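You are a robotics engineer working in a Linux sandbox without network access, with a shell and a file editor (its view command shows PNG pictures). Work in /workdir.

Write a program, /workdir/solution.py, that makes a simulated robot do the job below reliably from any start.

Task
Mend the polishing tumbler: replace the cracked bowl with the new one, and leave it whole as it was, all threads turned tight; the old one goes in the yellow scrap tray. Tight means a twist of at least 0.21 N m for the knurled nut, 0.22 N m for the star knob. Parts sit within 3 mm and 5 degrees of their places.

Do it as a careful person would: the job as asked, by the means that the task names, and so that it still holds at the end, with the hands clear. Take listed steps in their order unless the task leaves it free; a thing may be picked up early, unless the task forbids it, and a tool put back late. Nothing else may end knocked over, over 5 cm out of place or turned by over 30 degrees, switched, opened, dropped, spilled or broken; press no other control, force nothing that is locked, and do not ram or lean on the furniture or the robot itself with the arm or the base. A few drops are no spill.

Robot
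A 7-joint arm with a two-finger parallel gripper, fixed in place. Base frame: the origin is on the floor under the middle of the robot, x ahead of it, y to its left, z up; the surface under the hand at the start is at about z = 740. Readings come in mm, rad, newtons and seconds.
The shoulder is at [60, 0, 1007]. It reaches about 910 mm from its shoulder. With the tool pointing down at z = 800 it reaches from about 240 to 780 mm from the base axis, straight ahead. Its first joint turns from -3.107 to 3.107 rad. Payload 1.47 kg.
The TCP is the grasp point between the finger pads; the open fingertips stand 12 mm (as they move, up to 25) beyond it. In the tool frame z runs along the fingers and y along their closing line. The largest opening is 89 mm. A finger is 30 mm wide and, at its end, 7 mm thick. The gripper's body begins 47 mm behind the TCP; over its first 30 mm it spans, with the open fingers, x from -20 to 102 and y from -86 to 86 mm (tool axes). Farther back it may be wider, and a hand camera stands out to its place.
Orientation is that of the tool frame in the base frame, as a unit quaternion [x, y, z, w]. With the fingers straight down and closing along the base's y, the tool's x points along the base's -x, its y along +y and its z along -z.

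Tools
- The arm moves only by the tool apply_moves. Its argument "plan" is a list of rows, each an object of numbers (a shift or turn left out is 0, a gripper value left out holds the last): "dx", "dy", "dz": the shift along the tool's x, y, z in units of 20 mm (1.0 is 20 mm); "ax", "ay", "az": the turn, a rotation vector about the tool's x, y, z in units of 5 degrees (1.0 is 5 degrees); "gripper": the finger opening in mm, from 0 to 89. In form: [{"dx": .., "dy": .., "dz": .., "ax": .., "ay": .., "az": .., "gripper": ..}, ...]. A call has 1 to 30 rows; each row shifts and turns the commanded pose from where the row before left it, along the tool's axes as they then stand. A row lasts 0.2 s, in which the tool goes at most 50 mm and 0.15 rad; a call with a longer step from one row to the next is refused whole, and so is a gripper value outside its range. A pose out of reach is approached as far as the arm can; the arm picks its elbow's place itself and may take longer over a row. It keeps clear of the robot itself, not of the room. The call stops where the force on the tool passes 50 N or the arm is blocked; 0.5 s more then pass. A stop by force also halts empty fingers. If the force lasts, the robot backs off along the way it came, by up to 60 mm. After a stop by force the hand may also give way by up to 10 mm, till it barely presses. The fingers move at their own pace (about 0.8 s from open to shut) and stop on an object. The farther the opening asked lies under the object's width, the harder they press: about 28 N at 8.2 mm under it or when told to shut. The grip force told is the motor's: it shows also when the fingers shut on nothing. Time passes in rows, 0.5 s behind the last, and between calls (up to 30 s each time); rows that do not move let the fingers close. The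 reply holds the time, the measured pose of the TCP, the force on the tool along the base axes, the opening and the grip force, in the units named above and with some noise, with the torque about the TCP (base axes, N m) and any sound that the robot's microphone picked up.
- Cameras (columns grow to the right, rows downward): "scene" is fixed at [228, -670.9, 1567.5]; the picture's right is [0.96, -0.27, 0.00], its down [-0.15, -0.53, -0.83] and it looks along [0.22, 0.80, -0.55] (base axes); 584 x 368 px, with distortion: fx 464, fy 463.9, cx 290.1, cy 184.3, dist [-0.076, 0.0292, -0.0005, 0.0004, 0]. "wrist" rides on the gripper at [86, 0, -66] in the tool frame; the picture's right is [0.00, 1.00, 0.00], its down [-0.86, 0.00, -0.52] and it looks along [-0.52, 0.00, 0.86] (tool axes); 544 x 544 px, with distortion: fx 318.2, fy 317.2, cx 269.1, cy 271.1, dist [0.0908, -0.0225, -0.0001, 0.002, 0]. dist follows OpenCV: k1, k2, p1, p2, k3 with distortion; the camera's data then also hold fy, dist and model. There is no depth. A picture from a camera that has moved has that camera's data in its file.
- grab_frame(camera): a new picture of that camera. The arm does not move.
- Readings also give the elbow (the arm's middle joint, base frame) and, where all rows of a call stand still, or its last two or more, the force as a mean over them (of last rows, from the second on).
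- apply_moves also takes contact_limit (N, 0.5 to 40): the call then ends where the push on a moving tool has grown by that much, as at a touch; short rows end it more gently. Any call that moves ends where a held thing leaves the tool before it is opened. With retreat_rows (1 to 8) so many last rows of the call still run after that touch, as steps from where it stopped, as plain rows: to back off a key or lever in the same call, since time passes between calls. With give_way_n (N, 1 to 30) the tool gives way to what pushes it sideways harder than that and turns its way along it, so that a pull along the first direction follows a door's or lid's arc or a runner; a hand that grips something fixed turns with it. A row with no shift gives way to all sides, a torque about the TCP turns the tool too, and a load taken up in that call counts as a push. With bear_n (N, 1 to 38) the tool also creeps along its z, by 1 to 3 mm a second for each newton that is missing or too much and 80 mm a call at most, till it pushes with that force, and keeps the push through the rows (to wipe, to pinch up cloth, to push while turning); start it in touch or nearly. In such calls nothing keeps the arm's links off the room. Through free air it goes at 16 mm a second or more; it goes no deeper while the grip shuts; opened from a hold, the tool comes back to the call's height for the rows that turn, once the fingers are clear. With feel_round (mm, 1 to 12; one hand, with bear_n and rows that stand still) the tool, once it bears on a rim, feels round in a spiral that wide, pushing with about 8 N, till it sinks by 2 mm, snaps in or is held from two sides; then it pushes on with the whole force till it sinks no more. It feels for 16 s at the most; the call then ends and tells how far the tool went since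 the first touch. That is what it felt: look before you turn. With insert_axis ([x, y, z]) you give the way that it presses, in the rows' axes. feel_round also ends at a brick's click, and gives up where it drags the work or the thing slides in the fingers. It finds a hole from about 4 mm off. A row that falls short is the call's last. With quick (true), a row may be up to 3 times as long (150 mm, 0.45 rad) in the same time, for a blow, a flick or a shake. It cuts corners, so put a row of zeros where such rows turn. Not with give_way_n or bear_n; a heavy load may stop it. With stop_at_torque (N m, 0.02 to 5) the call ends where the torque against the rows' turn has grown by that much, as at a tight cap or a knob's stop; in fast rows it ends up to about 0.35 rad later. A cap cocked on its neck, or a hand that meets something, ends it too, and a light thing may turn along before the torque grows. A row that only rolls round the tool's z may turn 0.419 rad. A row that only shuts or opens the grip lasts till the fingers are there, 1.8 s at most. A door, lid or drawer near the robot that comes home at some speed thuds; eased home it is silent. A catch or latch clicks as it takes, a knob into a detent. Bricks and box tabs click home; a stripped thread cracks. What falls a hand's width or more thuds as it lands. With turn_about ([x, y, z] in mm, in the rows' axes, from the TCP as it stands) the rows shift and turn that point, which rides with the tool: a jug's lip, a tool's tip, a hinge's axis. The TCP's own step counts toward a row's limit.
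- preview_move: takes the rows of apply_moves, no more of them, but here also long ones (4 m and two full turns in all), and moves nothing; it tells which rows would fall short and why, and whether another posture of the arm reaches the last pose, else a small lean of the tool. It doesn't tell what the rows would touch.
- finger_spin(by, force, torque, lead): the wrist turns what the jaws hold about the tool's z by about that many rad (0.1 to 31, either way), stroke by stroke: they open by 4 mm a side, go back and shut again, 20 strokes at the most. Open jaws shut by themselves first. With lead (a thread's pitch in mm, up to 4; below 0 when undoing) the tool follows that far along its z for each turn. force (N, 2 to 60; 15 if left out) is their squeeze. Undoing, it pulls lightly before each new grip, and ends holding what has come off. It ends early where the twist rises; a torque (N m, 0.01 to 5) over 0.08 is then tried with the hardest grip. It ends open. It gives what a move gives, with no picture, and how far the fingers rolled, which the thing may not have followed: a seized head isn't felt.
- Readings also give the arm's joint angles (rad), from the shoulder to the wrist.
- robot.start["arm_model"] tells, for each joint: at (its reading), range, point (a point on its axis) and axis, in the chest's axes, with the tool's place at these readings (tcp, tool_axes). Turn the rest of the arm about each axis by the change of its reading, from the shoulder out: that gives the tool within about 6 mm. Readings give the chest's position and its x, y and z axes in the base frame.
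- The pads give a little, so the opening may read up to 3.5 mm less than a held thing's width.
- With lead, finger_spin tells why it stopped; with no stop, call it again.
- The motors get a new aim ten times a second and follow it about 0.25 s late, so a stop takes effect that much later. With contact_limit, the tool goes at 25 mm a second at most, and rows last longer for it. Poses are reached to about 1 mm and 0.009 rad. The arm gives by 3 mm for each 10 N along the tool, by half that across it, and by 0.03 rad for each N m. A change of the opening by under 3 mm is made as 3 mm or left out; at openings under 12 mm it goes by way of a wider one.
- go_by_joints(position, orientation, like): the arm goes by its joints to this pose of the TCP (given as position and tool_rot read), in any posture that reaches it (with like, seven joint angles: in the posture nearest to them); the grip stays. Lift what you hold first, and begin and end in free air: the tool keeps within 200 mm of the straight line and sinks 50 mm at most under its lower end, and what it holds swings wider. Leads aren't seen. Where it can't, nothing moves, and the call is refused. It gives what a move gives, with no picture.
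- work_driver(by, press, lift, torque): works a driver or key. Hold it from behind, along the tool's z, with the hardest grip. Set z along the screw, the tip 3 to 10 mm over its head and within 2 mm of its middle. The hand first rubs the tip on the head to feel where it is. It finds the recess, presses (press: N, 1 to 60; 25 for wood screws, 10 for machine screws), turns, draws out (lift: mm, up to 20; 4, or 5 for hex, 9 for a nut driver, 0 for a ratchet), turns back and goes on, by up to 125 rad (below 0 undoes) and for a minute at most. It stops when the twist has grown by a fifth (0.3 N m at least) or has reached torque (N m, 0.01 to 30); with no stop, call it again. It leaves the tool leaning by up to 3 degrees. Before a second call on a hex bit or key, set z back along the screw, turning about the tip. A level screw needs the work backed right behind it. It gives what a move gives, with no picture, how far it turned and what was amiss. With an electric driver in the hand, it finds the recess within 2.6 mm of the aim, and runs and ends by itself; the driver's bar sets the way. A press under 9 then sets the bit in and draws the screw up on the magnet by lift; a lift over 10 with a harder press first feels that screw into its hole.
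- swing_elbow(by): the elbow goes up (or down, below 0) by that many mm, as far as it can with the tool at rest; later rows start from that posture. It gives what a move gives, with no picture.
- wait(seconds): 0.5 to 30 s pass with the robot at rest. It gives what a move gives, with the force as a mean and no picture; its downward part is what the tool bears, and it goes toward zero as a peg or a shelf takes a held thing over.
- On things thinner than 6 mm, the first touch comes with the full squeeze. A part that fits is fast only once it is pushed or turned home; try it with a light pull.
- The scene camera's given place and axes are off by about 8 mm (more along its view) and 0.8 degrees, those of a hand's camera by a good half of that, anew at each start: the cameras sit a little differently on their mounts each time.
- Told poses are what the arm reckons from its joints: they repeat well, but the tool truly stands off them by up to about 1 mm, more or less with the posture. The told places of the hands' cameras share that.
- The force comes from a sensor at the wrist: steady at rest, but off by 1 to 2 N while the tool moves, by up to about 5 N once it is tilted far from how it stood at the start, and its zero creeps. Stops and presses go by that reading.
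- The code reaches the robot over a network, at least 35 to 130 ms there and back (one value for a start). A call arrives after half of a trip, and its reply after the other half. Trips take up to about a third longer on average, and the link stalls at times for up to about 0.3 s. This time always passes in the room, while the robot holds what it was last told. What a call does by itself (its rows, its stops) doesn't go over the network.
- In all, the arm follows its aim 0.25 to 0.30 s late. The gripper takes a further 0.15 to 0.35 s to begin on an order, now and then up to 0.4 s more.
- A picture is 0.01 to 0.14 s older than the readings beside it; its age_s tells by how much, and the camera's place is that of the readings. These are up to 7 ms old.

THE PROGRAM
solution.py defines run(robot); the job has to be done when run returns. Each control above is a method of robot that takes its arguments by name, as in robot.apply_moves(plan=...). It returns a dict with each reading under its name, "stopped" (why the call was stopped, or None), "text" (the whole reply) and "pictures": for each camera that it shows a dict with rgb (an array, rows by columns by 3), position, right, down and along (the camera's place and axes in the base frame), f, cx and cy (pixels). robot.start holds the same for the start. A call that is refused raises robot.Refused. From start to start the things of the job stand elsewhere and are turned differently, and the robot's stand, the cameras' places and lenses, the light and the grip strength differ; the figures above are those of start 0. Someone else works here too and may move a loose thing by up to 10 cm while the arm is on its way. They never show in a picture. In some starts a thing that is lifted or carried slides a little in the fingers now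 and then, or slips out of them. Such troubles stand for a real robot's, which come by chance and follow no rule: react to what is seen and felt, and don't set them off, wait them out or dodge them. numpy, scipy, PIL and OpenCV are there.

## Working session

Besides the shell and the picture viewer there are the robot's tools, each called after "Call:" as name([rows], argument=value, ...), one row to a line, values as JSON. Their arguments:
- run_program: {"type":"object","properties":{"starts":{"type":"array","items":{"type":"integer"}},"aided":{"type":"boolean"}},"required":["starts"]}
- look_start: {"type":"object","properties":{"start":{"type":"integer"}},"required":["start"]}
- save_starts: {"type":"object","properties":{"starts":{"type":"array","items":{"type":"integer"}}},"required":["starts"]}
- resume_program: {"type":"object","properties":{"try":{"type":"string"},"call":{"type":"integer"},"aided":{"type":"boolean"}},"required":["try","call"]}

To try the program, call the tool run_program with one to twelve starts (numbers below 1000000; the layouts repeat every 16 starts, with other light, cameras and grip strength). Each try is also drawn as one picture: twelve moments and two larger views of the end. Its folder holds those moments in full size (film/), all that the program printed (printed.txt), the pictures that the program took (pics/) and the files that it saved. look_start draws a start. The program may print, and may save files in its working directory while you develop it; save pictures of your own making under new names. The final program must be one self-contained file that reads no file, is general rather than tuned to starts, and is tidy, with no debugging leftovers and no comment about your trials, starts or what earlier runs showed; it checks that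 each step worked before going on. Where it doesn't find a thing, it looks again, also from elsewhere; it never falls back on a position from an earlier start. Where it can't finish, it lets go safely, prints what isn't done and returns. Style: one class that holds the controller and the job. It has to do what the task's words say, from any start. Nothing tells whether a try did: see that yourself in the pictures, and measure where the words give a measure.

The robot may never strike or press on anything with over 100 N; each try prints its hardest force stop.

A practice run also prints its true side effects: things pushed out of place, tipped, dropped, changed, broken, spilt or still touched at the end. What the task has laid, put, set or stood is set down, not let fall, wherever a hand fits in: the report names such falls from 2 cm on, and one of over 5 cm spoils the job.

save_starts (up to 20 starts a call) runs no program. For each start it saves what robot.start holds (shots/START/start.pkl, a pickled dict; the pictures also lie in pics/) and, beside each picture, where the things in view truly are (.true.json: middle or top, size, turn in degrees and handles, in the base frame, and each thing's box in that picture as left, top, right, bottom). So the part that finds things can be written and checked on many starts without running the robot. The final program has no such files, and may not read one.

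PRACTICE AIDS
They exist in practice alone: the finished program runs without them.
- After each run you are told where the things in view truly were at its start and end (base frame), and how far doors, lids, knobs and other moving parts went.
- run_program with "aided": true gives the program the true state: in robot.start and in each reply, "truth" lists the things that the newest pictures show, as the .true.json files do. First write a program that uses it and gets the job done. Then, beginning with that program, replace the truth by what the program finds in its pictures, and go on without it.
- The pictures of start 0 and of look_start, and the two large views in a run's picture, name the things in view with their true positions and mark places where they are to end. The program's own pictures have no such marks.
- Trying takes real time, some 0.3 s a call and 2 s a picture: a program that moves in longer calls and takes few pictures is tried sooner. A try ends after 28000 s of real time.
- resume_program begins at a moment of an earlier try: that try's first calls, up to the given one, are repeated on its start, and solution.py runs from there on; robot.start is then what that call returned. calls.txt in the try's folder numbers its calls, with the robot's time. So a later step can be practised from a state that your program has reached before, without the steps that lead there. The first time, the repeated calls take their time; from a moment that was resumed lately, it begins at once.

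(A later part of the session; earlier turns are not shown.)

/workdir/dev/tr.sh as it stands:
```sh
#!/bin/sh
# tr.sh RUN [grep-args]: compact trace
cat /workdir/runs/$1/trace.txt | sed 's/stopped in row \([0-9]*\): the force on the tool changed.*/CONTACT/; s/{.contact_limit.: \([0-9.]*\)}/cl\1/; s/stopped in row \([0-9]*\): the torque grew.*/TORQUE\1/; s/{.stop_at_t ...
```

```bash
cd /workdir/dev; ./tr.sh 045_start81 135 | awk '/== transfer \(fibre,put_on/{p=1} p' | grep -v "choose\|unwind\|feel (" | awk 'NR>14' | head -95
```

```text
 spot (view,fibre,[636.0,313.6,986.24],10) -> {foot=[635.18,313.83,986.24] score=0.70} 
 weigh_up (fibre,view) -> None offset [-0.61,0.6,-25.6]
  #293 apply1  t640.9 p[636.9,313.1,981.5] F[-0.2,0.1,1.2] Tz-0.01 g27.9 j7 0.068  
  #294 go_by0  t641.8 p[636.6,313.6,979.9] F[-0.1,0.1,0.6] Tz-0.01 g27.9 j7 0.068  
  #295 apply1 cl5.0 t643.3 p[636.2,314.0,970.0] F[0.0,0.1,0.6] Tz-0.01 g27.9 j7 0.07 CONTACT
  #296 apply2  t644.3 p[637.7,313.6,971.4] F[0.3,0.3,1.0] Tz0.0 g27.9 j7 0.068  
  #297 apply1 cl5.0 t645.5 p[637.3,314.0,970.9] F[0.0,0.2,0.8] Tz-0.01 g27.9 j7 0.068 CONTACT
  #298 apply2  t646.5 p[635.8,313.9,973.4] F[0.2,0.3,0.7] Tz0.0 g27.9 j7 0.07  
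  #299 apply1 cl5.0 t648.4 p[636.0,314.0,950.4] F[-0.1,0.0,1.5] Tz-0.01 g27.9 j7 0.073 CONTACT
 slide (946.60,7,7) -> True 
  #300 apply2  t649.7 p[636.0,314.1,950.4] F[0.1,0.2,1.0] Tz-0.01 g39.6 j7 0.073  
  #301 apply2  t650.7 p[635.8,314.4,995.8] F[-0.1,0.4,0.9] Tz-0.01 g39.6 j7 0.066  
  #302 pic
 spot (view,fibre,[635.59,313.89,925.0],5) -> {foot=[635.85,314.53,925.0] score=0.61} 
== transfer (knob,put_on)
  #303 apply1  t652.1 p[635.8,314.5,996.2] F[0.0,0.1,0.6] Tz-0.01 g49.7 j7 0.066  
  #304 apply10  t655.7 p[582.1,486.2,847.6] F[-0.1,0.1,1.0] Tz-0.01 g50.1 j7 0.065  
  #305 pic
 spot (view,knob,[582.0,486.0,740.0],30) -> {foot=[581.12,485.87,740.0] score=1.00} 
  #306 apply1  t657.5 p[581.6,485.6,844.7] F[0.0,0.4,1.1] Tz-0.01 g49.7 j7 0.066  
  #307 go_by0  t658.3 p[581.6,485.7,844.6] F[0.2,0.2,1.1] Tz0.0 g49.7 j7 0.066  
  #308 apply2 cl4.0 t662.1 p[581.1,485.4,766.4] F[0.2,0.1,1.5] Tz0.0 g49.7 j7 0.079  
  #309 apply1  t664.1 p[581.2,485.3,766.6] F[0.1,0.1,1.5] Tz-0.01 g37.6 j7 0.079  
  #310 apply1  t665.1 p[581.3,485.9,781.0] F[0.3,0.4,1.2] Tz0.0 g37.6 j7 0.075  
  #311 apply25  t667.7 p[595.7,439.0,940.3] F[0.2,0.1,0.6] Tz-0.01 g0.0 j7 -0.52 stopped in row 9: the held thing left the tool; the co
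!! put_on: LookupError('the star knob slipped from the fingers')
  #312 apply1  t669.1 p[595.8,439.0,940.4] F[-0.1,0.2,0.8] Tz-0.01 g49.7 j7 -0.52  
  #313 apply13  t672.4 p[580.3,283.4,1016.7] F[0.5,0.1,0.9] Tz0.0 g49.7 j7 0.037  
  #314 apply1  t673.8 p[580.0,284.0,1016.2] F[0.3,-0.2,1.1] Tz0.01 g88.8 j7 0.038  
  #315 pic
 spot (view,lid,[635.59,313.89,889.0],120) -> {foot=[635.64,313.86,889.0] score=0.97} 
 spot (view,knob,[635.59,313.89,931.0],5) -> None 
  #316 apply1  t674.8 p[580.0,284.0,1016.2] F[0.4,0.2,1.2] Tz0.0 g88.8 j7 0.038  
  #317 apply1  t675.6 p[580.0,284.0,1016.2] F[0.1,0.1,1.3] Tz0.0 g88.8 j7 0.038  
  #318 pic
 spot (view,knob,[635.59,313.89,900.0],65) -> None 
 patch (view,knob,[635.59,313.89,900.0],65) -> None 
  #319 apply4  t677.3 p[547.2,398.9,1016.5] F[0.3,-0.4,1.1] Tz0.01 g88.8 j7 0.084  
  #320 apply1  t678.1 p[546.5,399.3,1016.2] F[0.5,0.0,0.6] Tz0.01 g88.8 j7 0.082  
  #321 pic
 spot (view,knob,[595.7,439.0,740.0],150) -> {foot=[590.12,423.68,740.0] score=0.99} 
 patch (view,knob,[595.7,439.0,740.0],150) -> {foot=[591.83,422.93,740.0] score=0.81 heading=None} 
  #322 apply1  t679.4 p[540.8,384.0,1016.3] F[0.2,0.4,0.7] Tz-0.01 g88.8 j7 0.066  
  #323 apply1  t680.2 p[540.8,384.3,1016.1] F[0.1,0.1,1.0] Tz0.0 g88.8 j7 0.066  
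  #324 pic
 spot (view,knob,[590.12,423.68,740.0],25) -> {foot=[589.95,423.81,740.0] score=0.98} 
 patch (view,knob,[590.12,423.68,740.0],25) -> {foot=[591.07,422.78,740.0] score=0.76 heading=None} 
 search (knob) -> None 
  #325 apply1  t682.0 p[540.7,384.3,1016.1] F[0.4,0.2,1.0] Tz0.0 g49.7 j7 0.066  
  #326 apply13  t685.7 p[581.3,427.2,995.4] F[0.4,0.2,0.9] Tz0.0 g49.7 j7 -1.107  
  #327 apply4 cl4.0 t692.4 p[588.3,431.7,846.7] F[0.2,-0.1,0.8] Tz0.0 g49.7 j7 -1.056  
  #328 pic
 spot (view,knob,[591.07,422.78,740.0],30) -> {foot=[589.63,423.5,740.0] score=0.95} 
  #329 apply1  t693.3 p[586.7,432.7,845.3] F[0.3,0.0,0.8] Tz0.0 g49.7 j7 -1.052  
  #330 go_by0  t694.2 p[586.5,432.9,845.1] F[0.2,0.3,0.9] Tz0.0 g49.7 j7 -1.052  
  #331 apply2 cl4.0 t696.5 p[587.2,433.8,816.2] F[0.4,0.4,1.4] Tz0.01 g49.7 j7 -1.045 CONTACT
  #332 apply1 cl8.0 t697.3 p[586.6,432.2,815.7] F[0.2,0.1,3.8] Tz-0.01 g49.7 j7 -1.042 CONTACT
!! pick_up: LookupError('the hand was stopped on its way to the star knob')
  #333 apply1  t698.1 p[587.1,433.0,815.7] F[0.1,-0.7,3.9] Tz-0.02 g49.7 j7 -1.042  
  #334 apply15  t701.8 p[578.6,282.4,1014.8] F[0.1,0.1,1.0] Tz0.0 g49.7 j7 0.024  heard: thud,thud
  #335 apply1  t703.2 p[579.1,282.4,1015.0] F[0.2,0.1,0.9] Tz0.0 g88.8 j7 0.026  
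  #336 pic
 spot (view,lid,[635.59,313.89,889.0],120) -> {foot=[635.29,314.39,889.0] score=0.96} 
 spot (view,knob,[635.59,313.89,931.0],5) -> None 
  #337 apply1  t704.2 p[579.2,282.5,1015.0] F[0.3,0.0,1.0] Tz0.01 g88.8 j7 0.026  
  #338 apply1  t705.1 p[579.2,282.5,1015.0] F[0.5,0.2,1.1] Tz0.0 g88.8 j7 0.026  
  #339 pic
 spot (view,knob,[635.59,313.89,900.0],65) -> None 
 patch (view,knob,[635.59,313.89,900.0],65) -> None 
  #340 apply3  t706.5 p[539.7,383.4,1014.9] F[0.1,0.0,1.0] Tz0.0 g88.8 j7 0.054  
  #341 apply1  t707.4 p[539.6,383.3,1015.1] F[0.5,-0.2,0.7] Tz0.01 g88.8 j7 0.052  
  #342 pic
 spot (view,knob,[589.63,423.5,740.0],150) -> {foot=[590.45,423.49,740.0] score=0.98} 
 patch (view,knob,[589.63,423.5,740.0],150) -> {foot=[591.02,422.76,740.0] score=0.75 heading=None} 
  #343 apply1  t708.5 p[539.6,383.3,1015.1] F[0.6,-0.1,0.7] Tz0.02 g88.8 j7 0.052  
  #344 apply1  t709.4 p[539.6,383.3,1015.1] F[0.4,0.1,0.8] Tz0.01 g88.8 j7 0.052  
  #345 pic
 spot (view,knob,[590.45,423.49,740.0],25) -> {foot=[590.44,423.52,740.0] score=0.98} 
 patch (view,knob,[590.45,423.49,740.0],25) -> {foot=[591.81,421.94,740.0] score=0.84 heading=None} 
 search (knob) -> None 
  #346 apply1  t711.3 p[540.2,384.0,1015.1] F[0.4,0.1,1.0] Tz0.01 g49.7 j7 0.054  
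  #347 apply7  t714.1 p[572.6,422.0,995.2] F[0.1,-0.1,0.5] Tz0.01 g49.7 j7 0.979  
  #348 apply4 cl4.0 t720.6 p[573.0,422.3,848.6] F[0.5,0.1,0.8] Tz0.0 g49.7 j7 1.105  
  #349 pic
 spot (view,knob,[591.81,421.94,740.0],30) -> {foot=[590.14,422.99,740.0] score=0.96} 
  #350 apply1  t721.6 p[571.8,422.6,847.1] F[0.5,-0.1,0.8] Tz0.01 g49.7 j7 1.11  
  #351 go_by0  t722.5 p[571.8,424.1,848.0] F[0.1,-0.1,0.7] Tz0.01 g49.7 j7 1.108  
  #352 apply2 cl4.0 t726.2 p[572.2,424.5,770.5] F[0.1,-0.1,0.7] Tz0.01 g49.7 j7 1.178  
  #353 apply1  t728.2 p[572.2,424.5,770.7] F[0.2,0.2,1.3] Tz0.01 g36.8 j7 1.178  
  #354 apply1  t729.2 p[571.8,423.8,784.7] F[0.2,-0.2,0.8] Tz0.01 g36.8 j7 1.166  
  #355 apply19  t734.3 p[387.3,220.6,849.9] F[0.0,-0.1,0.7] Tz0.01 g36.8 j7 1.772  
  #356 pic
  #357 apply1  t735.3 p[386.8,220.3,839.9] F[0.1,-0.1,0.8] Tz0.02 g36.8 j7 1.794  
  #358 apply2 cl4.0 t738.1 p[387.2,220.6,785.2] F[0.0,0.0,0.9] Tz0.01 g36.8 j7 1.95  
  #359 apply1 cl3.0 t739.8 p[387.7,220.7,770.8] F[0.3,0.2,1.5] Tz0.0 g36.8 j7 2.0 CONTACT
```

```bash
cd /workdir/dev; wc -l core.py; sed -n 1,330p core.py
```

```text
1319 core.py
"""Replaces the cracked bowl of a polishing tumbler.

Knob, fibre washer, lid, nut, steel washer and cushion come off the stud and are
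laid aside, the cracked bowl goes in the scrap tray, the new one goes on, and the
parts go back in reverse order, with nut and knob turned tight.

Lengths are in mm and angles in rad. The hand's attitude is a roll (0: camera on
the side away from the robot) and a tilt about the fingers' closing line.
LookupError means that a part is not where it should be and has to be fetched
anew; RuntimeError means that the job cannot go on.
"""
from contextlib import suppress
from itertools import product
from types import SimpleNamespace

import cv2
import numpy as np
from scipy import ndimage
from scipy.optimize import least_squares
from scipy.spatial.transform import Rotation

UP = np.array([0.0, 0.0, 1.0])
SHOULDER = np.array([60.0, 0.0, 1007.0])
ARM_SPAN = 643.0            # shoulder to wrist, a little short of full stretch
WRIST_BACK = 247.0          # wrist behind the TCP ...
WRIST_ASIDE = 76.0          # ... and beside the tool's axis
PALM_BACK = 46.0
PAD = 24.0                  # from the TCP to where the fingertips pinch
FINGER_HALF = 15.0
GIVE = 0.3                  # mm of giving way for each newton from the side
PLAIN_POSTURE = (0.1, 0.0, 1.2, 0.0, 1.6, 0.0)   # joints 2 to 7
ROLL_LIMIT = 2.2
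PITCH = 1.0
STROKE_RISE = PITCH * ROLL_LIMIT / np.pi
TIGHT = 0.30                # N m

# Heights are those over a bench at BENCH; a touch ties the arm's readings to them.
BENCH = 740.0
TRAY_FLOOR = BENCH + 4
REST_TOP = BENCH + 13
STUD_TOP = BENCH + 206
PLATE_RADIUS = 50.0         # of the plate that the bowl stands on
BOSS = 22.0                 # radius of the lid's handle
CRUISE = STUD_TOP + 50      # TCP height at which small parts clear the tumbler
BOWL_CRUISE = STUD_TOP + 88
HOVER = 80.0                # over a place on the bench; below this the hand feels its way
RIM_GRIP = 73.0             # a bowl is held by its wall, this far from its axis
TROUGH_GRIP = 48.0          # in a bowl, the fingertips fit up to this far from its axis
TROUGH_RANGE = 730.0        # from the shoulder to the farthest bowl that the hand gets into

# The parts from the top down. seat: foot's height in the tumbler; hold: TCP over the foot;
# width: between the pads; shut: the opening asked for in a grip; short: let go this far over
# its seat; thread: length that is screwed; floor: height at which a small part lies on or in it;
# rim, bore: (radius, height) of visible circles; face: ring (radii, height) with the colour
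# tint (log red/green, log blue/green, tolerance) and shade (log brightness), against the bench.
PARTS = dict(
    knob=dict(name='star knob', seat=191, height=20, hold=26.5, width=37.5, thread=6.2,
              rim=(17.5, 20), bore=(3.3, 20), face=(5, 13, 20), tint=(0, .03, .08), shade=(-1.7, -.45)),
    fibre=dict(name='fibre washer', seat=185, height=6, hold=25.6, width=27.5,
               rim=(14, 6), bore=(4, 6), face=(6, 12, 6), tint=(.72, -.1, .32), shade=(-1.5, 0)),
    lid=dict(name='lid', seat=149, height=36, hold=38, width=42.5, floor=11,
             rim=(78.05, 9), bore=(3.7, 36), face=(40, 72, 11), tint=(.03, -.07, .1), shade=(-.2, .6)),
    nut=dict(name='knurled nut', seat=144, height=16, hold=26.5, width=27.2, thread=6.5,
             rim=(13.5, 16), bore=(4.2, 16), face=(6, 11, 16), tint=(.23, -.78, .34), shade=(-1.7, .5)),
    steel=dict(name='steel washer', seat=139, height=5, hold=25.6, width=28.9,
               rim=(14.5, 5), bore=(5.2, 5), face=(7, 13, 5), tint=(0, .04, .08), shade=(-.6, .7)),
    cushion=dict(name='rubber cushion', seat=131, height=8, hold=26.5, width=35.7, shut=30, short=6,
                 rim=(18, 8), bore=(4.6, 8), face=(7, 16, 8), tint=(0, .03, .08), shade=(-1.9, -.55)),
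    old=dict(name='cracked bowl', seat=85, height=70, hold=76, width=5.1, floor=5, bowl=True,
             rim=(75.5, 70), bore=(4.6, 46), face=(20, 66, 70), tint=(-.13, .1, .13), shade=(-1.4, 0)),
    new=dict(name='new bowl', seat=85, height=70, hold=76, width=5.1, floor=5, bowl=True,
             rim=(75.5, 70), bore=(4.6, 46), face=(20, 66, 70), tint=(-.55, .5, .45), shade=(-1.5, 0)))
TRAY = dict(size=(200, 200), z=BENCH + 22, tint=(.17, -.9, .37), shade=(-1.0, .3))
REST = dict(size=(140, 44), z=BENCH + 6, tint=(.27, -.3, .2), shade=(-1.1, -.1))
REST_SLOTS = (-48, 0, 48)
LID_TILTS = (0.0, 0.09, 0.17, 0.26, 0.35)
PICK_TILTS = np.radians((0, 10, 20, 28, 35, 42))
TOPPLE_TILTS = np.radians((60, -30))
TOPPLE_ROLLS = (-1.5, -1.2, 0.0, 1.2, 1.5)      # these keep the leaning hand off the wrist's dead point
TROUGH_TILT = 0.3
FELL_SHORT = 'the arm fell short'

CELL = 3.0                  # of the bench's map, which is centred on the shoulder
MAP_HALF = 330
LEVELS = BENCH + np.array([30, 75, 115, 160, 210, 265])


class TumblerMender:
    """Holds the arm's controller, the vision, the map of the bench and the job."""

    def __init__(self, robot):
        self.robot = robot
        self.reading = robot.start
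        self.datum = 0.0
        self.idle_force = np.zeros(3)
        self.mount = np.zeros(6)
        self.bench_colour = None
        self.axis = self.tray = self.rest = self.held = None
        self.parts = {key: SimpleNamespace(**{**dict(
            key=key, thread=0, shut=0, short=-4, bowl=False, big=spec['rim'][0] > 40, on_stud=key != 'new',
            done=False, at=None, offset=None, fallen=False, stranded=False, heading=None, inside=None, turn=0.0,
            decoys=[], tried=[]), **spec}) for key, spec in PARTS.items()}
        for part in self.parts.values():
            part.seat += BENCH
        ticks = np.arange(-MAP_HALF, MAP_HALF + 1) * CELL
        self.cells = np.stack(np.meshgrid(ticks, ticks, indexing='ij'), -1) + SHOULDER[:2]
        self.votes = np.zeros(self.cells.shape[:2])
        self.bare = self.outside = None
        self.take_aim()

    # ------------------------------------------------------------------ geometry

    @staticmethod
    def bearing(point):
        return np.arctan2(point[..., 1] - SHOULDER[1], point[..., 0] - SHOULDER[0])

    @staticmethod
    def yaw(angle):
        return Rotation.from_rotvec(np.multiply.outer(angle, UP)).as_matrix()

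    def attitude(self, point, roll, tilt):
        """The tool's axes, as columns, for one TCP position or many."""
        lean = np.diag([1.0, -1.0, -1.0]) @ Rotation.from_rotvec([0, tilt, 0]).as_matrix()
        return self.yaw(self.bearing(point) - roll) @ lean

    def stance(self):
        """Roll and tilt of the commanded pose."""
        heading = np.arctan2(self.frame[0, 1], -self.frame[1, 1])
        roll = (self.bearing(self.point) - heading + np.pi) % (2 * np.pi) - np.pi
        tilt = np.arcsin(self.frame[2, 0])
        return roll, tilt if abs(tilt) > 0.03 else 0.0

    def tcp_for(self, foot, offset, roll):
        """Where the TCP stands when a part, held with this offset, has its foot there."""
        point = foot
        for _ in range(5):
            point = foot - self.yaw(self.bearing(point) - roll) @ offset
        return point

    def wrist(self, point, roll, tilt):
        along = self.attitude(point, roll, tilt)[..., 2]
        flange = point - WRIST_BACK * along
        inward = SHOULDER - flange
        inward -= along * np.sum(inward * along, -1, keepdims=True)
        return flange + WRIST_ASIDE * inward / np.linalg.norm(inward, axis=-1, keepdims=True)

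    def spare_reach(self, point, roll, tilt):
        return ARM_SPAN - np.linalg.norm(self.wrist(point, roll, tilt) - SHOULDER, axis=-1)

    def within_reach(self, point, roll, tilt):
        """The point, drawn toward the robot as far as it has to be."""
        point = np.array(point, float)
        outward = self.yaw(self.bearing(point))[..., 0]
        for _ in range(6):
            point += outward * np.minimum(0.0, self.spare_reach(point, roll, tilt))[..., None]
        return point

    @staticmethod
    def fingertip(gap):
        """How far the fingertips stand beyond the TCP."""
        return np.sqrt(55 ** 2 - (gap / 2 - 8.9) ** 2) - 30.04

    # ----------------------------------------------------------------------- arm

    def pose(self):
        return (np.array(self.reading['position']) - self.datum * UP,
                Rotation.from_quat(self.reading['tool_rot']).as_matrix())

    def take_aim(self):
        self.point, self.frame = self.pose()

    def rows(self, point, frame=None):
        """The rows that take the commanded pose straight to the given one."""
        frame = self.frame if frame is None else frame
        shift, turn = point - self.point, Rotation.from_matrix(self.frame.T @ frame).as_rotvec()
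        count = int(max(np.linalg.norm(shift) / 42, np.linalg.norm(turn) / 0.14)) + 1
        rows = []
        for share in np.arange(count) / count:
            axes = self.frame @ Rotation.from_rotvec(share * turn).as_matrix()
            step = np.append(axes.T @ shift / 20, np.degrees(turn) / 5) / count
            rows.append(dict(zip(('dx', 'dy', 'dz', 'ax', 'ay', 'az'), step.tolist())))
        self.point, self.frame = point, frame
        return rows

    def rows_to(self, point, roll, tilt, step=40.0):
        start, (roll0, tilt0) = self.point, self.stance()
        point = np.array(point, float)
        swing = abs(self.bearing(point) - roll - self.bearing(start) + roll0) + abs(tilt - tilt0)
        count = int(max(np.linalg.norm(point - start) / step, swing / 0.12)) + 1
        rows = []
        for share in np.arange(1, count + 1) / count:
            way = (roll0 + share * (roll - roll0), tilt0 + share * (tilt - tilt0))
            via = self.within_reach(start + share * (point - start), *way)
            rows += self.rows(via, self.attitude(via, *way))
        return rows

    def rows_up(self, rise):
        return self.rows(self.point + rise * UP)

    def rows_roll(self, angle, pace=0.4):
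        count = max(int(np.ceil(abs(angle) / pace - 1e-6)), 1)
        self.frame = self.frame @ self.yaw(angle)
        return [dict(az=float(np.degrees(angle / count) / 5)) for _ in range(count)]

    def send(self, rows, **limits):
        """Runs the rows; tells why they were stopped, or None."""
        for first in range(0, len(rows), 30):
            self.reading = self.robot.apply_moves(plan=rows[first:first + 30], **limits)
            if self.reading['stopped']:
                break
        stopped = self.reading['stopped']
        if not stopped and np.linalg.norm(self.pose()[0] - self.point) > 12:
            stopped = FELL_SHORT
        if stopped:
            self.take_aim()
        return stopped

    def move(self, rows):
        """A move that nothing should stop."""
        stopped = self.send(rows)
        self.check_hold()
        if stopped == FELL_SHORT:
            raise LookupError(stopped)
        if stopped:
            raise RuntimeError('a move was stopped: ' + stopped)

    def feel(self, z, force=3.0):
        """Goes straight up or down to a height, gently; tells whether it touched something."""
        line, frame = self.point[:2], self.frame
        stopped = self.send(self.rows_up(z - self.point[2]), contact_limit=force)
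        self.check_hold()
        if stopped:
            self.point, self.frame = np.append(line, self.point[2]), frame
        return bool(stopped)

    def grip(self, opening):
        self.send([dict(gripper=float(opening))])

    def anchor(self, point, roll, tilt, like=None):
        """Goes to a pose by the joints, which also ties the commanded pose down exactly."""
        point = np.array(point, float)
        frame = self.attitude(point, roll, tilt)
        self.reading = self.robot.go_by_joints(
            position=list(point + self.datum * UP), like=like or self.reading['joint angles'],
            orientation=list(Rotation.from_matrix(frame).as_quat()))
        self.point, self.frame = point, frame
        if self.reading['stopped']:
            self.take_aim()
        self.check_hold()
        if self.reading['stopped']:
            raise RuntimeError('a move was stopped: ' + self.reading['stopped'])

    def lookout(self, bearing):
        return np.append(SHOULDER[:2] + 490 * self.yaw(bearing)[:2, 0], BENCH + 490)

    def unwind(self):
        """Where shoulder or wrist has wound up, lifts the hand clear and takes the plain posture again."""
        joints, bearing, (roll, tilt) = self.reading['joint angles'], float(self.bearing(self.point)), self.stance()
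        if max(abs(joints[2]), abs(joints[4])) < 1.4:
            return
        high = self.lookout(bearing) - 30 * UP
        self.send(self.rows_to([*self.point[:2], BENCH + 360], roll, tilt) + self.rows_to(high, 0.0, tilt))
        if self.point[2] > BOWL_CRUISE + 50:
            with suppress(self.robot.Refused):
                self.anchor(high, 0.0, tilt, like=[bearing, *PLAIN_POSTURE])

    def settle(self, point, roll, tilt):
        """Goes exactly to a pose in free air, and zeroes the force there."""
        self.move(self.rows_to(point, roll, tilt))
        with suppress(self.robot.Refused):
            self.anchor(self.point, roll, tilt)
        self.idle_force = np.array(self.reading['ft_force'])

    def force(self):
        return np.array(self.reading['ft_force']) - self.idle_force

    def give_way(self):
        """The level shift that eases the force from the side."""
        return np.clip(GIVE * self.force(), -2, 2) * [1, 1, 0]

    def travel(self, point, roll, tilt=0.0):
        """Up, across above everything on the bench, and down to the point."""
        level = max(BOWL_CRUISE if self.held and self.held.bowl else CRUISE, point[2])
        rows = []
        if self.point[2] < level - 1:
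            rows += self.rows_to([*self.point[:2], level], *self.stance()) + [{}]
        if not self.held and not self.stance()[1] and abs(roll - self.stance()[0]) > 1:
            rows += self.rows_roll(roll - self.stance()[0])
        rows += self.rows_to([*point[:2], level], roll, tilt)
        if point[2] < level:
            rows += [{}] + self.rows_to(point, roll, tilt)
        self.move(rows)

    def holds(self, part):
        """Whether the fingers' gap is the part's; a fallen one may be held by its faces, a nut or knob anyhow."""
        gap = self.reading['finger_gap']
        if part.fallen and part.thread:
            return part.height - 3.0 < gap < part.width + 5.5
        return any(-3.0 < gap - size < 2.5 for size in ((part.width, part.height) if part.fallen else (part.width,)))

    def check_hold(self):
        part = self.held
        if part and ('left the tool' in (self.reading['stopped'] or '') or not self.holds(part)):
            self.held, part.at = None, self.pose()[0] * [1, 1, 0] + BENCH * UP
            raise LookupError(f'the {part.name} slipped from the fingers')

    # -------------------------------------------------------------------- camera

    def look(self):
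        picture = self.robot.grab_frame(camera='wrist')['pictures']['wrist']
        left, _, right = np.linalg.svd(np.array([picture[k] for k in ('right', 'down', 'along')]).T)
        rgb = np.asarray(picture['rgb'], np.float32)
        return SimpleNamespace(
            place=np.array(picture['position'], float), axes=left @ right, rgb=rgb,
            log=np.log(cv2.GaussianBlur(rgb, (0, 0), 0.7) + 12),
            lens=np.array([[picture['f'], 0, picture['cx']],
                           [0, picture.get('fy', picture['f']), picture['cy']], [0, 0, 1]]),
            dist=np.array(picture.get('dist', np.zeros(5)), float))

    def camera(self, view, mount=None):
        """The camera's place and axes, corrected for how it sits on its mount."""
        mount = self.mount if mount is None else mount
        return (view.place + view.axes @ mount[:3],
                view.axes @ Rotation.from_rotvec(mount[3:]).as_matrix())

    def project(self, view, points):
        place, axes = self.camera(view)
        local = (points - place) @ axes
        x, y = (np.clip(local[..., k] / np.maximum(local[..., 2], 1e-3), -1.3, 1.3) for k in (0, 1))
        k1, k2, p1, p2, k3 = view.dist
```

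```bash
cd /workdir/dev; sed -n 330,720p core.py
```

```text
        k1, k2, p1, p2, k3 = view.dist
        rr = x * x + y * y
        gain = 1 + rr * (k1 + rr * (k2 + rr * k3))
        flat = np.stack([x * gain + 2 * p1 * x * y + p2 * (rr + 2 * x * x),
                         y * gain + 2 * p2 * x * y + p1 * (rr + 2 * y * y)], -1)
        return (flat * view.lens.diagonal()[:2] + view.lens[:2, 2]).astype(np.float32)

    def sample(self, view, image, points):
        """The image's values at a 2-D array of points in space; NaN outside the picture."""
        return cv2.remap(image, self.project(view, points), None, cv2.INTER_LINEAR,
                         borderMode=cv2.BORDER_CONSTANT, borderValue=(np.nan,) * 3)

    def plane(self, view, grid, z):
        """Log colours of the picture on a level grid."""
        return self.sample(view, view.log, np.dstack([grid, np.full(grid.shape[:2], z)]))

    def meet(self, view, rays, z, mount=None):
        place, axes = self.camera(view, mount)
        rays = rays @ axes.T
        return place[:2] + rays[:, :2] * ((z - place[2]) / rays[:, 2:])

    def pixel_size(self, view, point):
        place, axes = self.camera(view)
        return max((point - place) @ axes[:, 2], 50.0) / view.lens[0, 0]

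    # -------------------------------------------------------------------- vision

    def tones(self, colours):
        """Shade and the two tints of log colours, against the bench."""
        red, green, blue = np.moveaxis(colours - self.bench_colour, -1, 0)
        return (red + green + blue) / 3, red - green, blue - green

    def matches(self, colours, tint, shade):
        level, red, blue = self.tones(colours)
        return (np.hypot(red - tint[0], blue - tint[1]) < tint[2]) & (shade[0] < level) & (level < shade[1])

    def matches_part(self, colours, part):
        """A part takes on some of the colour of a bowl that it lies in."""
        cast = 0.17 * np.array(part.inside.tint) if part.inside else 0.0
        return self.matches(colours, np.add(part.tint, cast), part.shade)

    @staticmethod
    def ring_mean(image, inner, outer, weight=None):
        reach = int(outer + 2)
        u, v = np.mgrid[-reach:reach + 1, -reach:reach + 1]
        kernel = np.clip(np.minimum(np.hypot(u, v) - inner, outer - np.hypot(u, v)) + 1, 0, 1)
        kernel = kernel / kernel.sum() * (weight(2 * np.arctan2(v, u)) if weight else 1)
        return cv2.filter2D(image.astype(np.float32), -1, kernel.astype(np.float32),
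                            borderType=cv2.BORDER_CONSTANT)

    def ring_score(self, colours, radius):
        """For each cell, how well edges follow a circle of that many cells round it (to 1)."""
        du, dv = (np.nan_to_num(d) for d in np.gradient(colours, axis=(0, 1)))
        uu, uv, vv = (du * du).sum(2), (du * dv).sum(2), (dv * dv).sum(2)
        norm = uu + vv + 0.02 ** 2
        return (self.ring_mean((uu - vv) / norm, radius, radius, np.cos)
                + self.ring_mean(2 * uv / norm, radius, radius, np.sin))

    @staticmethod
    def grid(centre, half, step):
        ticks = np.arange(-int(half / step), int(half / step) + 1) * step
        return np.stack(np.meshgrid(ticks, ticks, indexing='ij'), -1) + centre[:2]

    def outline(self, view, centre, radius, slack, count=48):
        """Viewing rays through the strongest edge near a level circle, all the way round."""
        step = self.pixel_size(view, centre) / 3
        radii = radius + np.arange(-int(slack / step) - 7, int(slack / step) + 8) * step
        spokes = self.yaw(np.linspace(0, 2 * np.pi, count, endpoint=False))[..., 0]
        colours = self.sample(view, view.rgb, centre + radii[None, :, None] * spokes[:, None])
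        edge = np.linalg.norm(ndimage.gaussian_filter1d(colours, 2.0, axis=1, order=1), axis=2)
        seen = np.isfinite(edge).all(1)
        peak = np.nan_to_num(edge[:, 6:-6]).argmax(1) + 6
        before, top, after = (edge[np.arange(count), peak + k] for k in (-1, 0, 1))
        good = seen & (top > before) & (top > after) & (top > 0.5)
        if not good.any():
            return np.zeros((0, 3))
        found = radii[peak] + step / 2 * (before - after) / np.minimum(before - 2 * top + after, -1e-9)
        pixels = self.project(view, (centre + found[:, None] * spokes)[good])
        flat = cv2.undistortPoints(pixels[:, None].astype(float), view.lens, view.dist)[:, 0]
        return np.column_stack([flat, np.ones(len(flat))])

    def refine(self, view, foot, circles):
        """Fits concentric level circles, each (radius, height), to the edges near them."""
        slack = 2.0 * self.pixel_size(view, foot)
        edges = [(radius, self.meet(view, self.outline(view, foot + rise * UP, radius, slack), foot[2] + rise))
                 for radius, rise in circles]
        if sum(len(points) for _, points in edges) < 10:
            return foot

        def misfit(centre):
            return np.concatenate([np.linalg.norm(points - centre, axis=1) - radius for radius, points in edges])
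        return np.append(least_squares(misfit, foot[:2], loss='cauchy', f_scale=slack / 4).x, foot[2])

    def circle(self, view, centre, radius, reach):
        """The best level circle of that radius near a place, and its score."""
        step = max(0.6 * self.pixel_size(view, centre), radius / 80)
        grid = self.grid(centre, radius + reach + 3 * step, step)
        score = self.ring_score(self.plane(view, grid, centre[2]), radius / step)
        score[np.linalg.norm(grid - centre[:2], axis=2) > reach] = -1
        best = np.unravel_index(score.argmax(), score.shape)
        return self.refine(view, np.append(grid[best], centre[2]), [(radius, 0)]), score[best]

    def possible(self, view, part, places, centre, reach):
        """Which places are within reach of a centre, in sight, by the bare bench and not another part's."""
        free = np.linalg.norm(places - centre[:2], axis=-1) <= reach
        if self.bare is not None and centre[2] < LEVELS[0]:
            hidden = self.hidden_by(view, self.axis, *((76, BENCH + 158) if self.mounted() else (64, BENCH + 55)))
            free &= self.read((self.distances(self.bare) < 40) & ~hidden & ~self.outside, places)
        for decoy in part.decoys:
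            free &= np.linalg.norm(places - decoy[:2], axis=-1) > 15
        for other in self.parts.values():
            loose = other is not part and not other.on_stud and not other.stranded and other.at is not None
            if loose and centre[2] < LEVELS[0]:
                within = other.big and centre[2] >= other.at[2] + other.floor
                free &= np.linalg.norm(places - other.at[:2], axis=-1) > (BOSS if within else other.rim[0])
        return free

    def spot(self, view, part, foot, reach):
        """Looks for a level part within reach of a place: its foot and a score, or None."""
        step = max(0.7 * self.pixel_size(view, foot), part.rim[0] / 60, reach / 400)
        grid = self.grid(foot, part.rim[0] + reach + 4 * step, step)
        colours = self.plane(view, grid, foot[2] + part.face[2])
        span = part.face[0] / step, part.face[1] / step
        seen = self.ring_mean(np.isfinite(colours[..., 0]), *span)
        face = self.ring_mean(self.matches_part(colours, part), *span) / np.maximum(seen, 0.5)
        circles = [part.bore] if part.key == 'knob' else [part.rim] if part.big else [part.rim, part.bore]
        if part.bowl:
            circles.append((part.rim[0] - part.width, part.height))
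        rings = np.mean([self.ring_score(self.plane(view, grid, foot[2] + rise), radius / step)
                         for radius, rise in circles], 0)
        score = np.where(self.possible(view, part, grid, foot, reach) & (face > 0.5), rings * face, 0)
        best = np.unravel_index(score.argmax(), score.shape)
        if score[best] < (0.2 if part.big else 0.42):
            return None
        return SimpleNamespace(foot=self.refine(view, np.append(grid[best], foot[2]), circles), score=score[best])

    def patch(self, view, part, foot, reach):
        """Looks for a patch of a part's colour and size; a long one is the part on its side, with a heading."""
        grid = self.grid(foot, reach + 2 * part.rim[0], max(0.7 * self.pixel_size(view, foot), reach / 400))
        colours = self.plane(view, grid, foot[2] + part.height)
        mask = ndimage.binary_closing(self.matches_part(colours, part), iterations=2)
        labels, count = ndimage.label(ndimage.binary_opening(mask, iterations=2))
        finds = []
        for label in range(1, count + 1):
            blob = labels == label
            middle, (spread, ways) = grid[blob].mean(0), np.linalg.eigh(np.cov(grid[blob].T))
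            short, long = np.sqrt(14 * spread)
            error = abs(long / (2 * part.rim[0]) - 1)
            if error > 0.25 or short < 0.7 * part.height or not self.possible(view, part, middle, foot, reach):
                continue
            around = ndimage.binary_dilation(blob, iterations=4) & ~ndimage.binary_dilation(blob)
            if np.linalg.norm(np.median(colours[blob], 0) - np.median(colours[around], 0)) > 0.17:
                heading = np.arctan2(ways[1, 0], ways[0, 0]) if short < 0.78 * long else None
                finds.append(SimpleNamespace(foot=np.append(middle, foot[2]), score=0.85 - error, heading=heading))
        return max(finds, key=lambda find: find.score, default=None)

    def spot_best(self, views, part, foot, reach, any_lie=False):
        """The foot of a part, from the view that shows it best, or None."""
        finders = (self.spot, self.patch) if any_lie and not part.big else (self.spot,)
        finds = list(filter(None, (finder(view, part, foot, reach) for finder, view in product(finders, views))))
        return max(finds, key=lambda find: find.score).foot if finds else None

    def boxes(self, view, kind, grid):
        """Rectangles of a colour on a grid, each with how far its size is from the right one."""
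        step = grid[1, 0, 0] - grid[0, 0, 0]
        mask = self.matches(self.plane(view, grid, kind['z']), kind['tint'], kind['shade'])
        passes = int(round(6 / step))
        labels, count = ndimage.label(ndimage.binary_opening(
            ndimage.binary_closing(mask, iterations=passes), iterations=passes))
        for label in range(1, count + 1):
            corners = cv2.boxPoints(cv2.minAreaRect(grid[labels == label].astype(np.float32))).astype(float)
            short, long = sorted((corners[1] - corners[0], corners[2] - corners[1]), key=np.linalg.norm)
            error = np.abs(np.linalg.norm([long, short], axis=1) + step - kind['size']).sum()
            if error < 25:
                yield SimpleNamespace(centre=corners.mean(0), along=long / np.linalg.norm(long),
                                      size=kind['size'], error=error)

    def find_box(self, views, kind):
        """The tray or the rest, as the view from most nearly above shows it, or None."""
        finds = [(box.error + 0.1 * np.linalg.norm(box.centre - view.place[:2]), box, view)
                 for view in views for box in self.boxes(view, kind, self.cells)]
        if not finds:
            return None
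        _, box, view = min(finds, key=lambda find: find[0])
        return next(self.boxes(view, kind, self.grid(box.centre, 160, 1.0)), box)

    # ----------------------------------------------------------------------- map

    def disc(self, centre, radius):
        return np.linalg.norm(self.cells - centre[:2], axis=2) < radius

    def box(self, box, margin=0.0):
        local = (self.cells - box.centre) @ np.array([box.along, [-box.along[1], box.along[0]]]).T
        return (np.abs(local) < np.array(box.size) / 2 + margin).all(2)

    def hidden_by(self, view, centre, radius, top):
        """The bench cells that an upright cylinder hides from a view."""
        place = self.camera(view)[0]
        sight = (place[:2] - self.cells) * (top - BENCH) / (place[2] - BENCH)
        share = np.clip(np.sum((centre[:2] - self.cells) * sight, 2) / (np.sum(sight * sight, 2) + 1e-9), 0, 1)
        return np.linalg.norm(self.cells + share[..., None] * sight - centre[:2], axis=2) < radius

    def map_bench(self, views):
        """Marks where the bench is bare (or bears a known thing), and the air in front of it."""
        standing = [(self.axis, 78, STUD_TOP - 45), (self.axis, BOSS, STUD_TOP + 5)] + [
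            (part.at, part.rim[0], part.at[2] + part.height)
            for part in self.parts.values() if not part.on_stud and not part.fallen]
        known = np.any([self.disc(centre, radius + 10) for centre, radius, _ in standing]
                       + [self.box(box, 10) for box in (self.tray, self.rest) if box], 0)
        beside = (self.distances(known) < 20) & ~known
        votes = np.zeros(known.shape)
        for view in views:
            colours = self.plane(view, self.cells, BENCH)
            pixels = self.project(view, np.dstack([self.cells, np.full(known.shape, BENCH)])) / len(view.rgb)
            past_fingers = pixels[..., 1] < np.where(np.abs(pixels[..., 0] - 0.5) < 0.16, 0.85, 0.57)
            seen = ndimage.binary_erosion(np.isfinite(colours[..., 0]), iterations=6) & past_fingers & ~known
            for centre, radius, top in standing:
                seen &= ~self.hidden_by(view, centre, radius + 8, top)
            level, red, blue = self.tones(ndimage.gaussian_filter(colours, (0.7, 0.7, 0)))
            even = (np.hypot(*np.gradient(level)) < 0.03) & (-0.5 < level) & (level < 0.3)
            plain = seen & (np.hypot(red, blue) < 0.06) & (even | beside & (-0.6 < level) & (level < 0))
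            labels = ndimage.label(ndimage.binary_opening(plain))[0]
            touching = np.bincount(labels[beside], minlength=labels.max() + 1) > 15
            votes += np.where(touching[labels] & (labels > 0), 1, -1) * seen
        self.votes = np.where(self.votes == 0, votes, self.votes)
        bare = ndimage.binary_closing((self.votes > 0) | known, iterations=2)
        self.bare = bare if self.bare is None else self.bare | bare
        sector = np.round(np.degrees(self.bearing(self.cells)) * 2).astype(int) + 360
        distance = np.linalg.norm(self.cells - SHOULDER[:2], axis=2)
        nearest = np.full(721, np.inf)
        np.minimum.at(nearest, sector[self.bare], distance[self.bare])
        self.outside = ~self.bare & (distance < ndimage.maximum_filter1d(nearest, 3)[sector])

    def heights(self, but, floor):
        """Heights of all that rises over a floor, but for one part; strange things count as slopes.

        Where a part is to be laid, the places kept for lid and bowls count as taken, and the tumbler as whole.
        """
        strange = ~self.bare & ~self.outside
        top = np.where(strange, LEVELS[0] + 1.8 * CELL * ndimage.distance_transform_edt(strange), BENCH)
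        tray = self.box(self.tray) & ~(self.box(self.tray, -9) & (TRAY_FLOOR <= floor < REST_TOP))
        laying = self.held or but.on_stud
        radii = (76, 70, PLATE_RADIUS + 2, 81 if laying or self.mounted() else 0,
                 BOSS if self.parts['lid'].on_stud else 10)
        things = [(tray, LEVELS[0])] + [(self.disc(self.axis, radius), level) for radius, level in zip(radii, LEVELS)]
        if self.rest and floor < REST_TOP:
            things.append((self.box(self.rest), LEVELS[0]))
        for part in self.parts.values():
            entered = part is but.inside and not laying
            if part is not but and not entered and part.at is not None and (part.big and laying or not part.on_stud):
                radius = BOSS if part.key == 'lid' and floor > TRAY_FLOOR else part.rim[0] + 1
                things.append((self.disc(part.at, radius), LEVELS[1 if part.bowl else 0]))
        for mask, level in things:
            top[mask] = np.maximum(top[mask], level)
        return np.where(top > floor, top, BENCH)

    def distances(self, mask):
        return CELL * cv2.distanceTransform((~mask).astype(np.uint8), cv2.DIST_L2, cv2.DIST_MASK_PRECISE)

    def clearances(self, but, floor):
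        """For each level, the distance from what rises to it (below 0 inside it)."""
        top = self.heights(but, floor)
        return [self.distances(top >= level) - self.distances(top < level) for level in LEVELS]

    def read(self, field, points):
        index = np.clip(np.rint((points[..., :2] - SHOULDER[:2]) / CELL).astype(int) + MAP_HALF, 0, 2 * MAP_HALF)
        return field[index[..., 0], index[..., 1]]

    def hand_room(self, fields, point, roll, tilt, opening):
        """Least distance of hand, camera and forearm from things, for each TCP position."""
        half = opening / 2
        shape = np.array([(x, side * y, z) for side in (-1, 1) for x, y, z in (
            (-15, half + 7, 24), (15, half + 7, 24), (0, half + 7, 24), (-15, half, 24), (15, half, 24),
            (-18, half + 28, -12), (18, half + 28, -12), (-25, half + 45, -47), (25, half + 45, -47),
            (0, half + 52, -47), (60, 30, -47), (105, 25, -47), (-40, 45, -80), (-58, 20, -75), (-58, 20, -130))])
        hand = point[:, None] + shape @ self.attitude(point, roll, tilt).transpose(0, 2, 1)
        wrist = self.wrist(point, roll, tilt)
        flange = point - WRIST_BACK * self.attitude(point, roll, tilt)[..., 2]
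        arm = np.stack([(point + flange) / 2, flange, wrist]
                       + [wrist + share * (SHOULDER + 150 * UP - wrist) for share in (0.1, 0.2)], 1)

        def room(points):
            beside = np.array([self.read(field, points) for field in fields])
            above = points[..., 2] - LEVELS[:, None, None]
            apart = np.hypot(np.maximum(beside, 0), np.maximum(above, 0))
            return np.where(apart > 0, apart, np.maximum(beside, above)).min((0, 2))
        from_base = np.linalg.norm(flange[:, :2] - SHOULDER[:2], axis=1) - 230
        return np.min([room(hand), room(arm) - 50, from_base], 0)

    def choose(self, part, feet, grasps, rolls=np.linspace(-2.1, 2.1, 29), merit=0.0, sweep=(), least=1.0):
        """The place, among some, and the hand's stance that leave the most room for a part there."""
        feet, best, rise = np.atleast_2d(feet), None, 170 if part.key == 'lid' else 20
        fields = self.clearances(part, feet[0, 2])
        for (offset, tilt), roll in product(grasps, rolls):
            point = self.tcp_for(feet, offset, roll)
            stances = [(point, lean) for lean in (tilt, *sweep)]
            if tilt and part is self.held and not part.big:
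                stances.append((feet + part.hold * UP, 0.0))
            reach = np.min([self.spare_reach(at + up * UP, roll, lean) for at, lean in stances for up in (0, rise)], 0)
            room = np.min([self.hand_room(fields, at, roll, lean, self.opening(part)) for at, lean in stances], 0)
            score = np.where((reach > 0) & (room > least), merit + np.minimum(room, 20) + 2 * np.minimum(room, 9)
                             + 0.3 * np.minimum(reach, 10) - 45 * tilt - abs(roll), -np.inf)
            k = score.argmax()
            if np.isfinite(score[k]) and (best is None or score[k] > best.score):
                best = SimpleNamespace(score=score[k], foot=feet[k].copy(), point=point[k], room=room[k],
                                       roll=roll, tilt=tilt, offset=offset)
        return best

    def choose_berth(self, part, grasps, sweep=()):
        """Where to lay a part aside: a washer on the rest if it can be, else far from the bench's edge."""
        if self.rest and part.height < 10 and not part.fallen:
            taken = self.heights(part, REST_TOP) > BENCH
            feet = np.array([[*(self.rest.centre + slot * self.rest.along), REST_TOP] for slot in REST_SLOTS])
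            feet = feet[self.read(self.distances(taken), feet) > part.rim[0] + 6]
            berth = len(feet) and self.choose(part, feet, grasps)
            if berth:
                return berth
        taken, inland = self.heights(part, BENCH) > BENCH, self.distances(self.outside)
        room = np.minimum(self.distances(taken) - part.rim[0], inland - min(part.rim[0] + 15, 45))
        away = np.linalg.norm(self.cells - self.axis, axis=2)
        merit = 1.5 * np.minimum(room, 22) + 0.2 * np.minimum(inland, 90 if part.big else 170) - 0.06 * away
        distance = np.linalg.norm(self.cells - SHOULDER[:2], axis=2)
        merit -= 60 * (distance > TROUGH_RANGE) * part.bowl
        usable = (room > 3) & (distance < 790)
        sparse = np.s_[::2, ::2] if part.big else np.s_[::4, ::4]
        places, merit = self.cells[sparse][usable[sparse]], merit[sparse][usable[sparse]]
        feet = np.column_stack([places, np.full(len(places), BENCH)])
        rolls = TOPPLE_ROLLS if len(sweep) else np.linspace(-2.1, 2.1, 15)
        berth = len(feet) and self.choose(part, feet, grasps, rolls, merit, sweep)
        if not berth:
            raise RuntimeError(f'there is no room for the {part.name}')
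        return berth

    # -------------------------------------------------------------------- survey

    def overview(self, bearings):
        views = []
        if not self.held:
            self.grip(89)
        for angle in np.radians(bearings):
            self.travel(self.lookout(angle), 0.0, 0.45)
            views.append(self.look())
        return views

    def look_round(self, place):
        return self.overview(np.degrees(self.bearing(place)) + np.array([22, 0, -22]))

    def look_down(self, place):
        """The view from straight above a place, with the hand empty."""
        point = np.append(place[:2] - 63 * self.yaw(self.bearing(place))[:2, 0], CRUISE + 20)
        self.travel(self.within_reach(point, 0.0, 0.3), 0.0, 0.3)
        self.grip(89)
        return self.look()

    def survey(self):
        """Finds tumbler, tray, rest and new bowl, calibrates the camera and maps the bench."""
        lid, new = self.parts['lid'], self.parts['new']
        self.send(self.rows_up(np.clip(BENCH + 400 - self.point[2], 0, 150)), contact_limit=15)
        self.anchor(self.lookout(np.radians(64)), 0.0, 0.45, like=[1.0, *PLAIN_POSTURE])
        views = []
        for bearings in ((64, 38, 12), (-15, -45), (50, 85)):
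            views += self.overview(bearings)
            upper = np.concatenate([view.log[:len(view.log) // 2:4, ::4].reshape(-1, 3) for view in views])
            grey = upper[np.ptp(upper, axis=1) < 0.2]
            self.bench_colour = np.median(grey[grey.mean(1) > np.percentile(grey.mean(1), 50)], axis=0)
            self.tray = self.find_box(views, TRAY)
            if not self.tray:
                continue
            border = self.box(self.tray, 45) & ~self.box(self.tray, 25)
            near = np.concatenate([self.plane(view, self.cells, BENCH)[border] for view in views])
            shade = near.mean(1)
            self.bench_colour = np.median(near[np.abs(shade - np.nanpercentile(shade, 75)) < 0.3], axis=0)
            tumbler = self.spot_best(views, lid, np.append(self.tray.centre, lid.seat), 500)
            new.at = self.spot_best(views, new, np.append(self.tray.centre, BENCH), 700)
            if tumbler is not None and new.at is not None:
                break
        else:
            raise RuntimeError('the tumbler, the new bowl and the tray were not all found')
        self.axis = tumbler[:2]
        self.calibrate()
        self.tray, self.rest = self.find_box(views, TRAY) or self.tray, self.find_box(views, REST)
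        closer = self.spot_best(views, new, new.at, 40)
        new.at = new.at if closer is None else closer
        self.map_bench(views)

    def calibrate(self):
        """Fits the camera's mount and the stud's axis to the lid's rim, seen from all round."""
        lid, knob = self.parts['lid'], self.parts['knob']
        radius, height = lid.rim[0], lid.seat + lid.rim[1]
        views, rims = [], []
        for inward, rise, roll in ((70, 60, 0), (0, 9, -2.2), (0, 9, -0.75), (0, 9, 0.75), (40, -5, 1.5), (0, 9, 2.2)):
```

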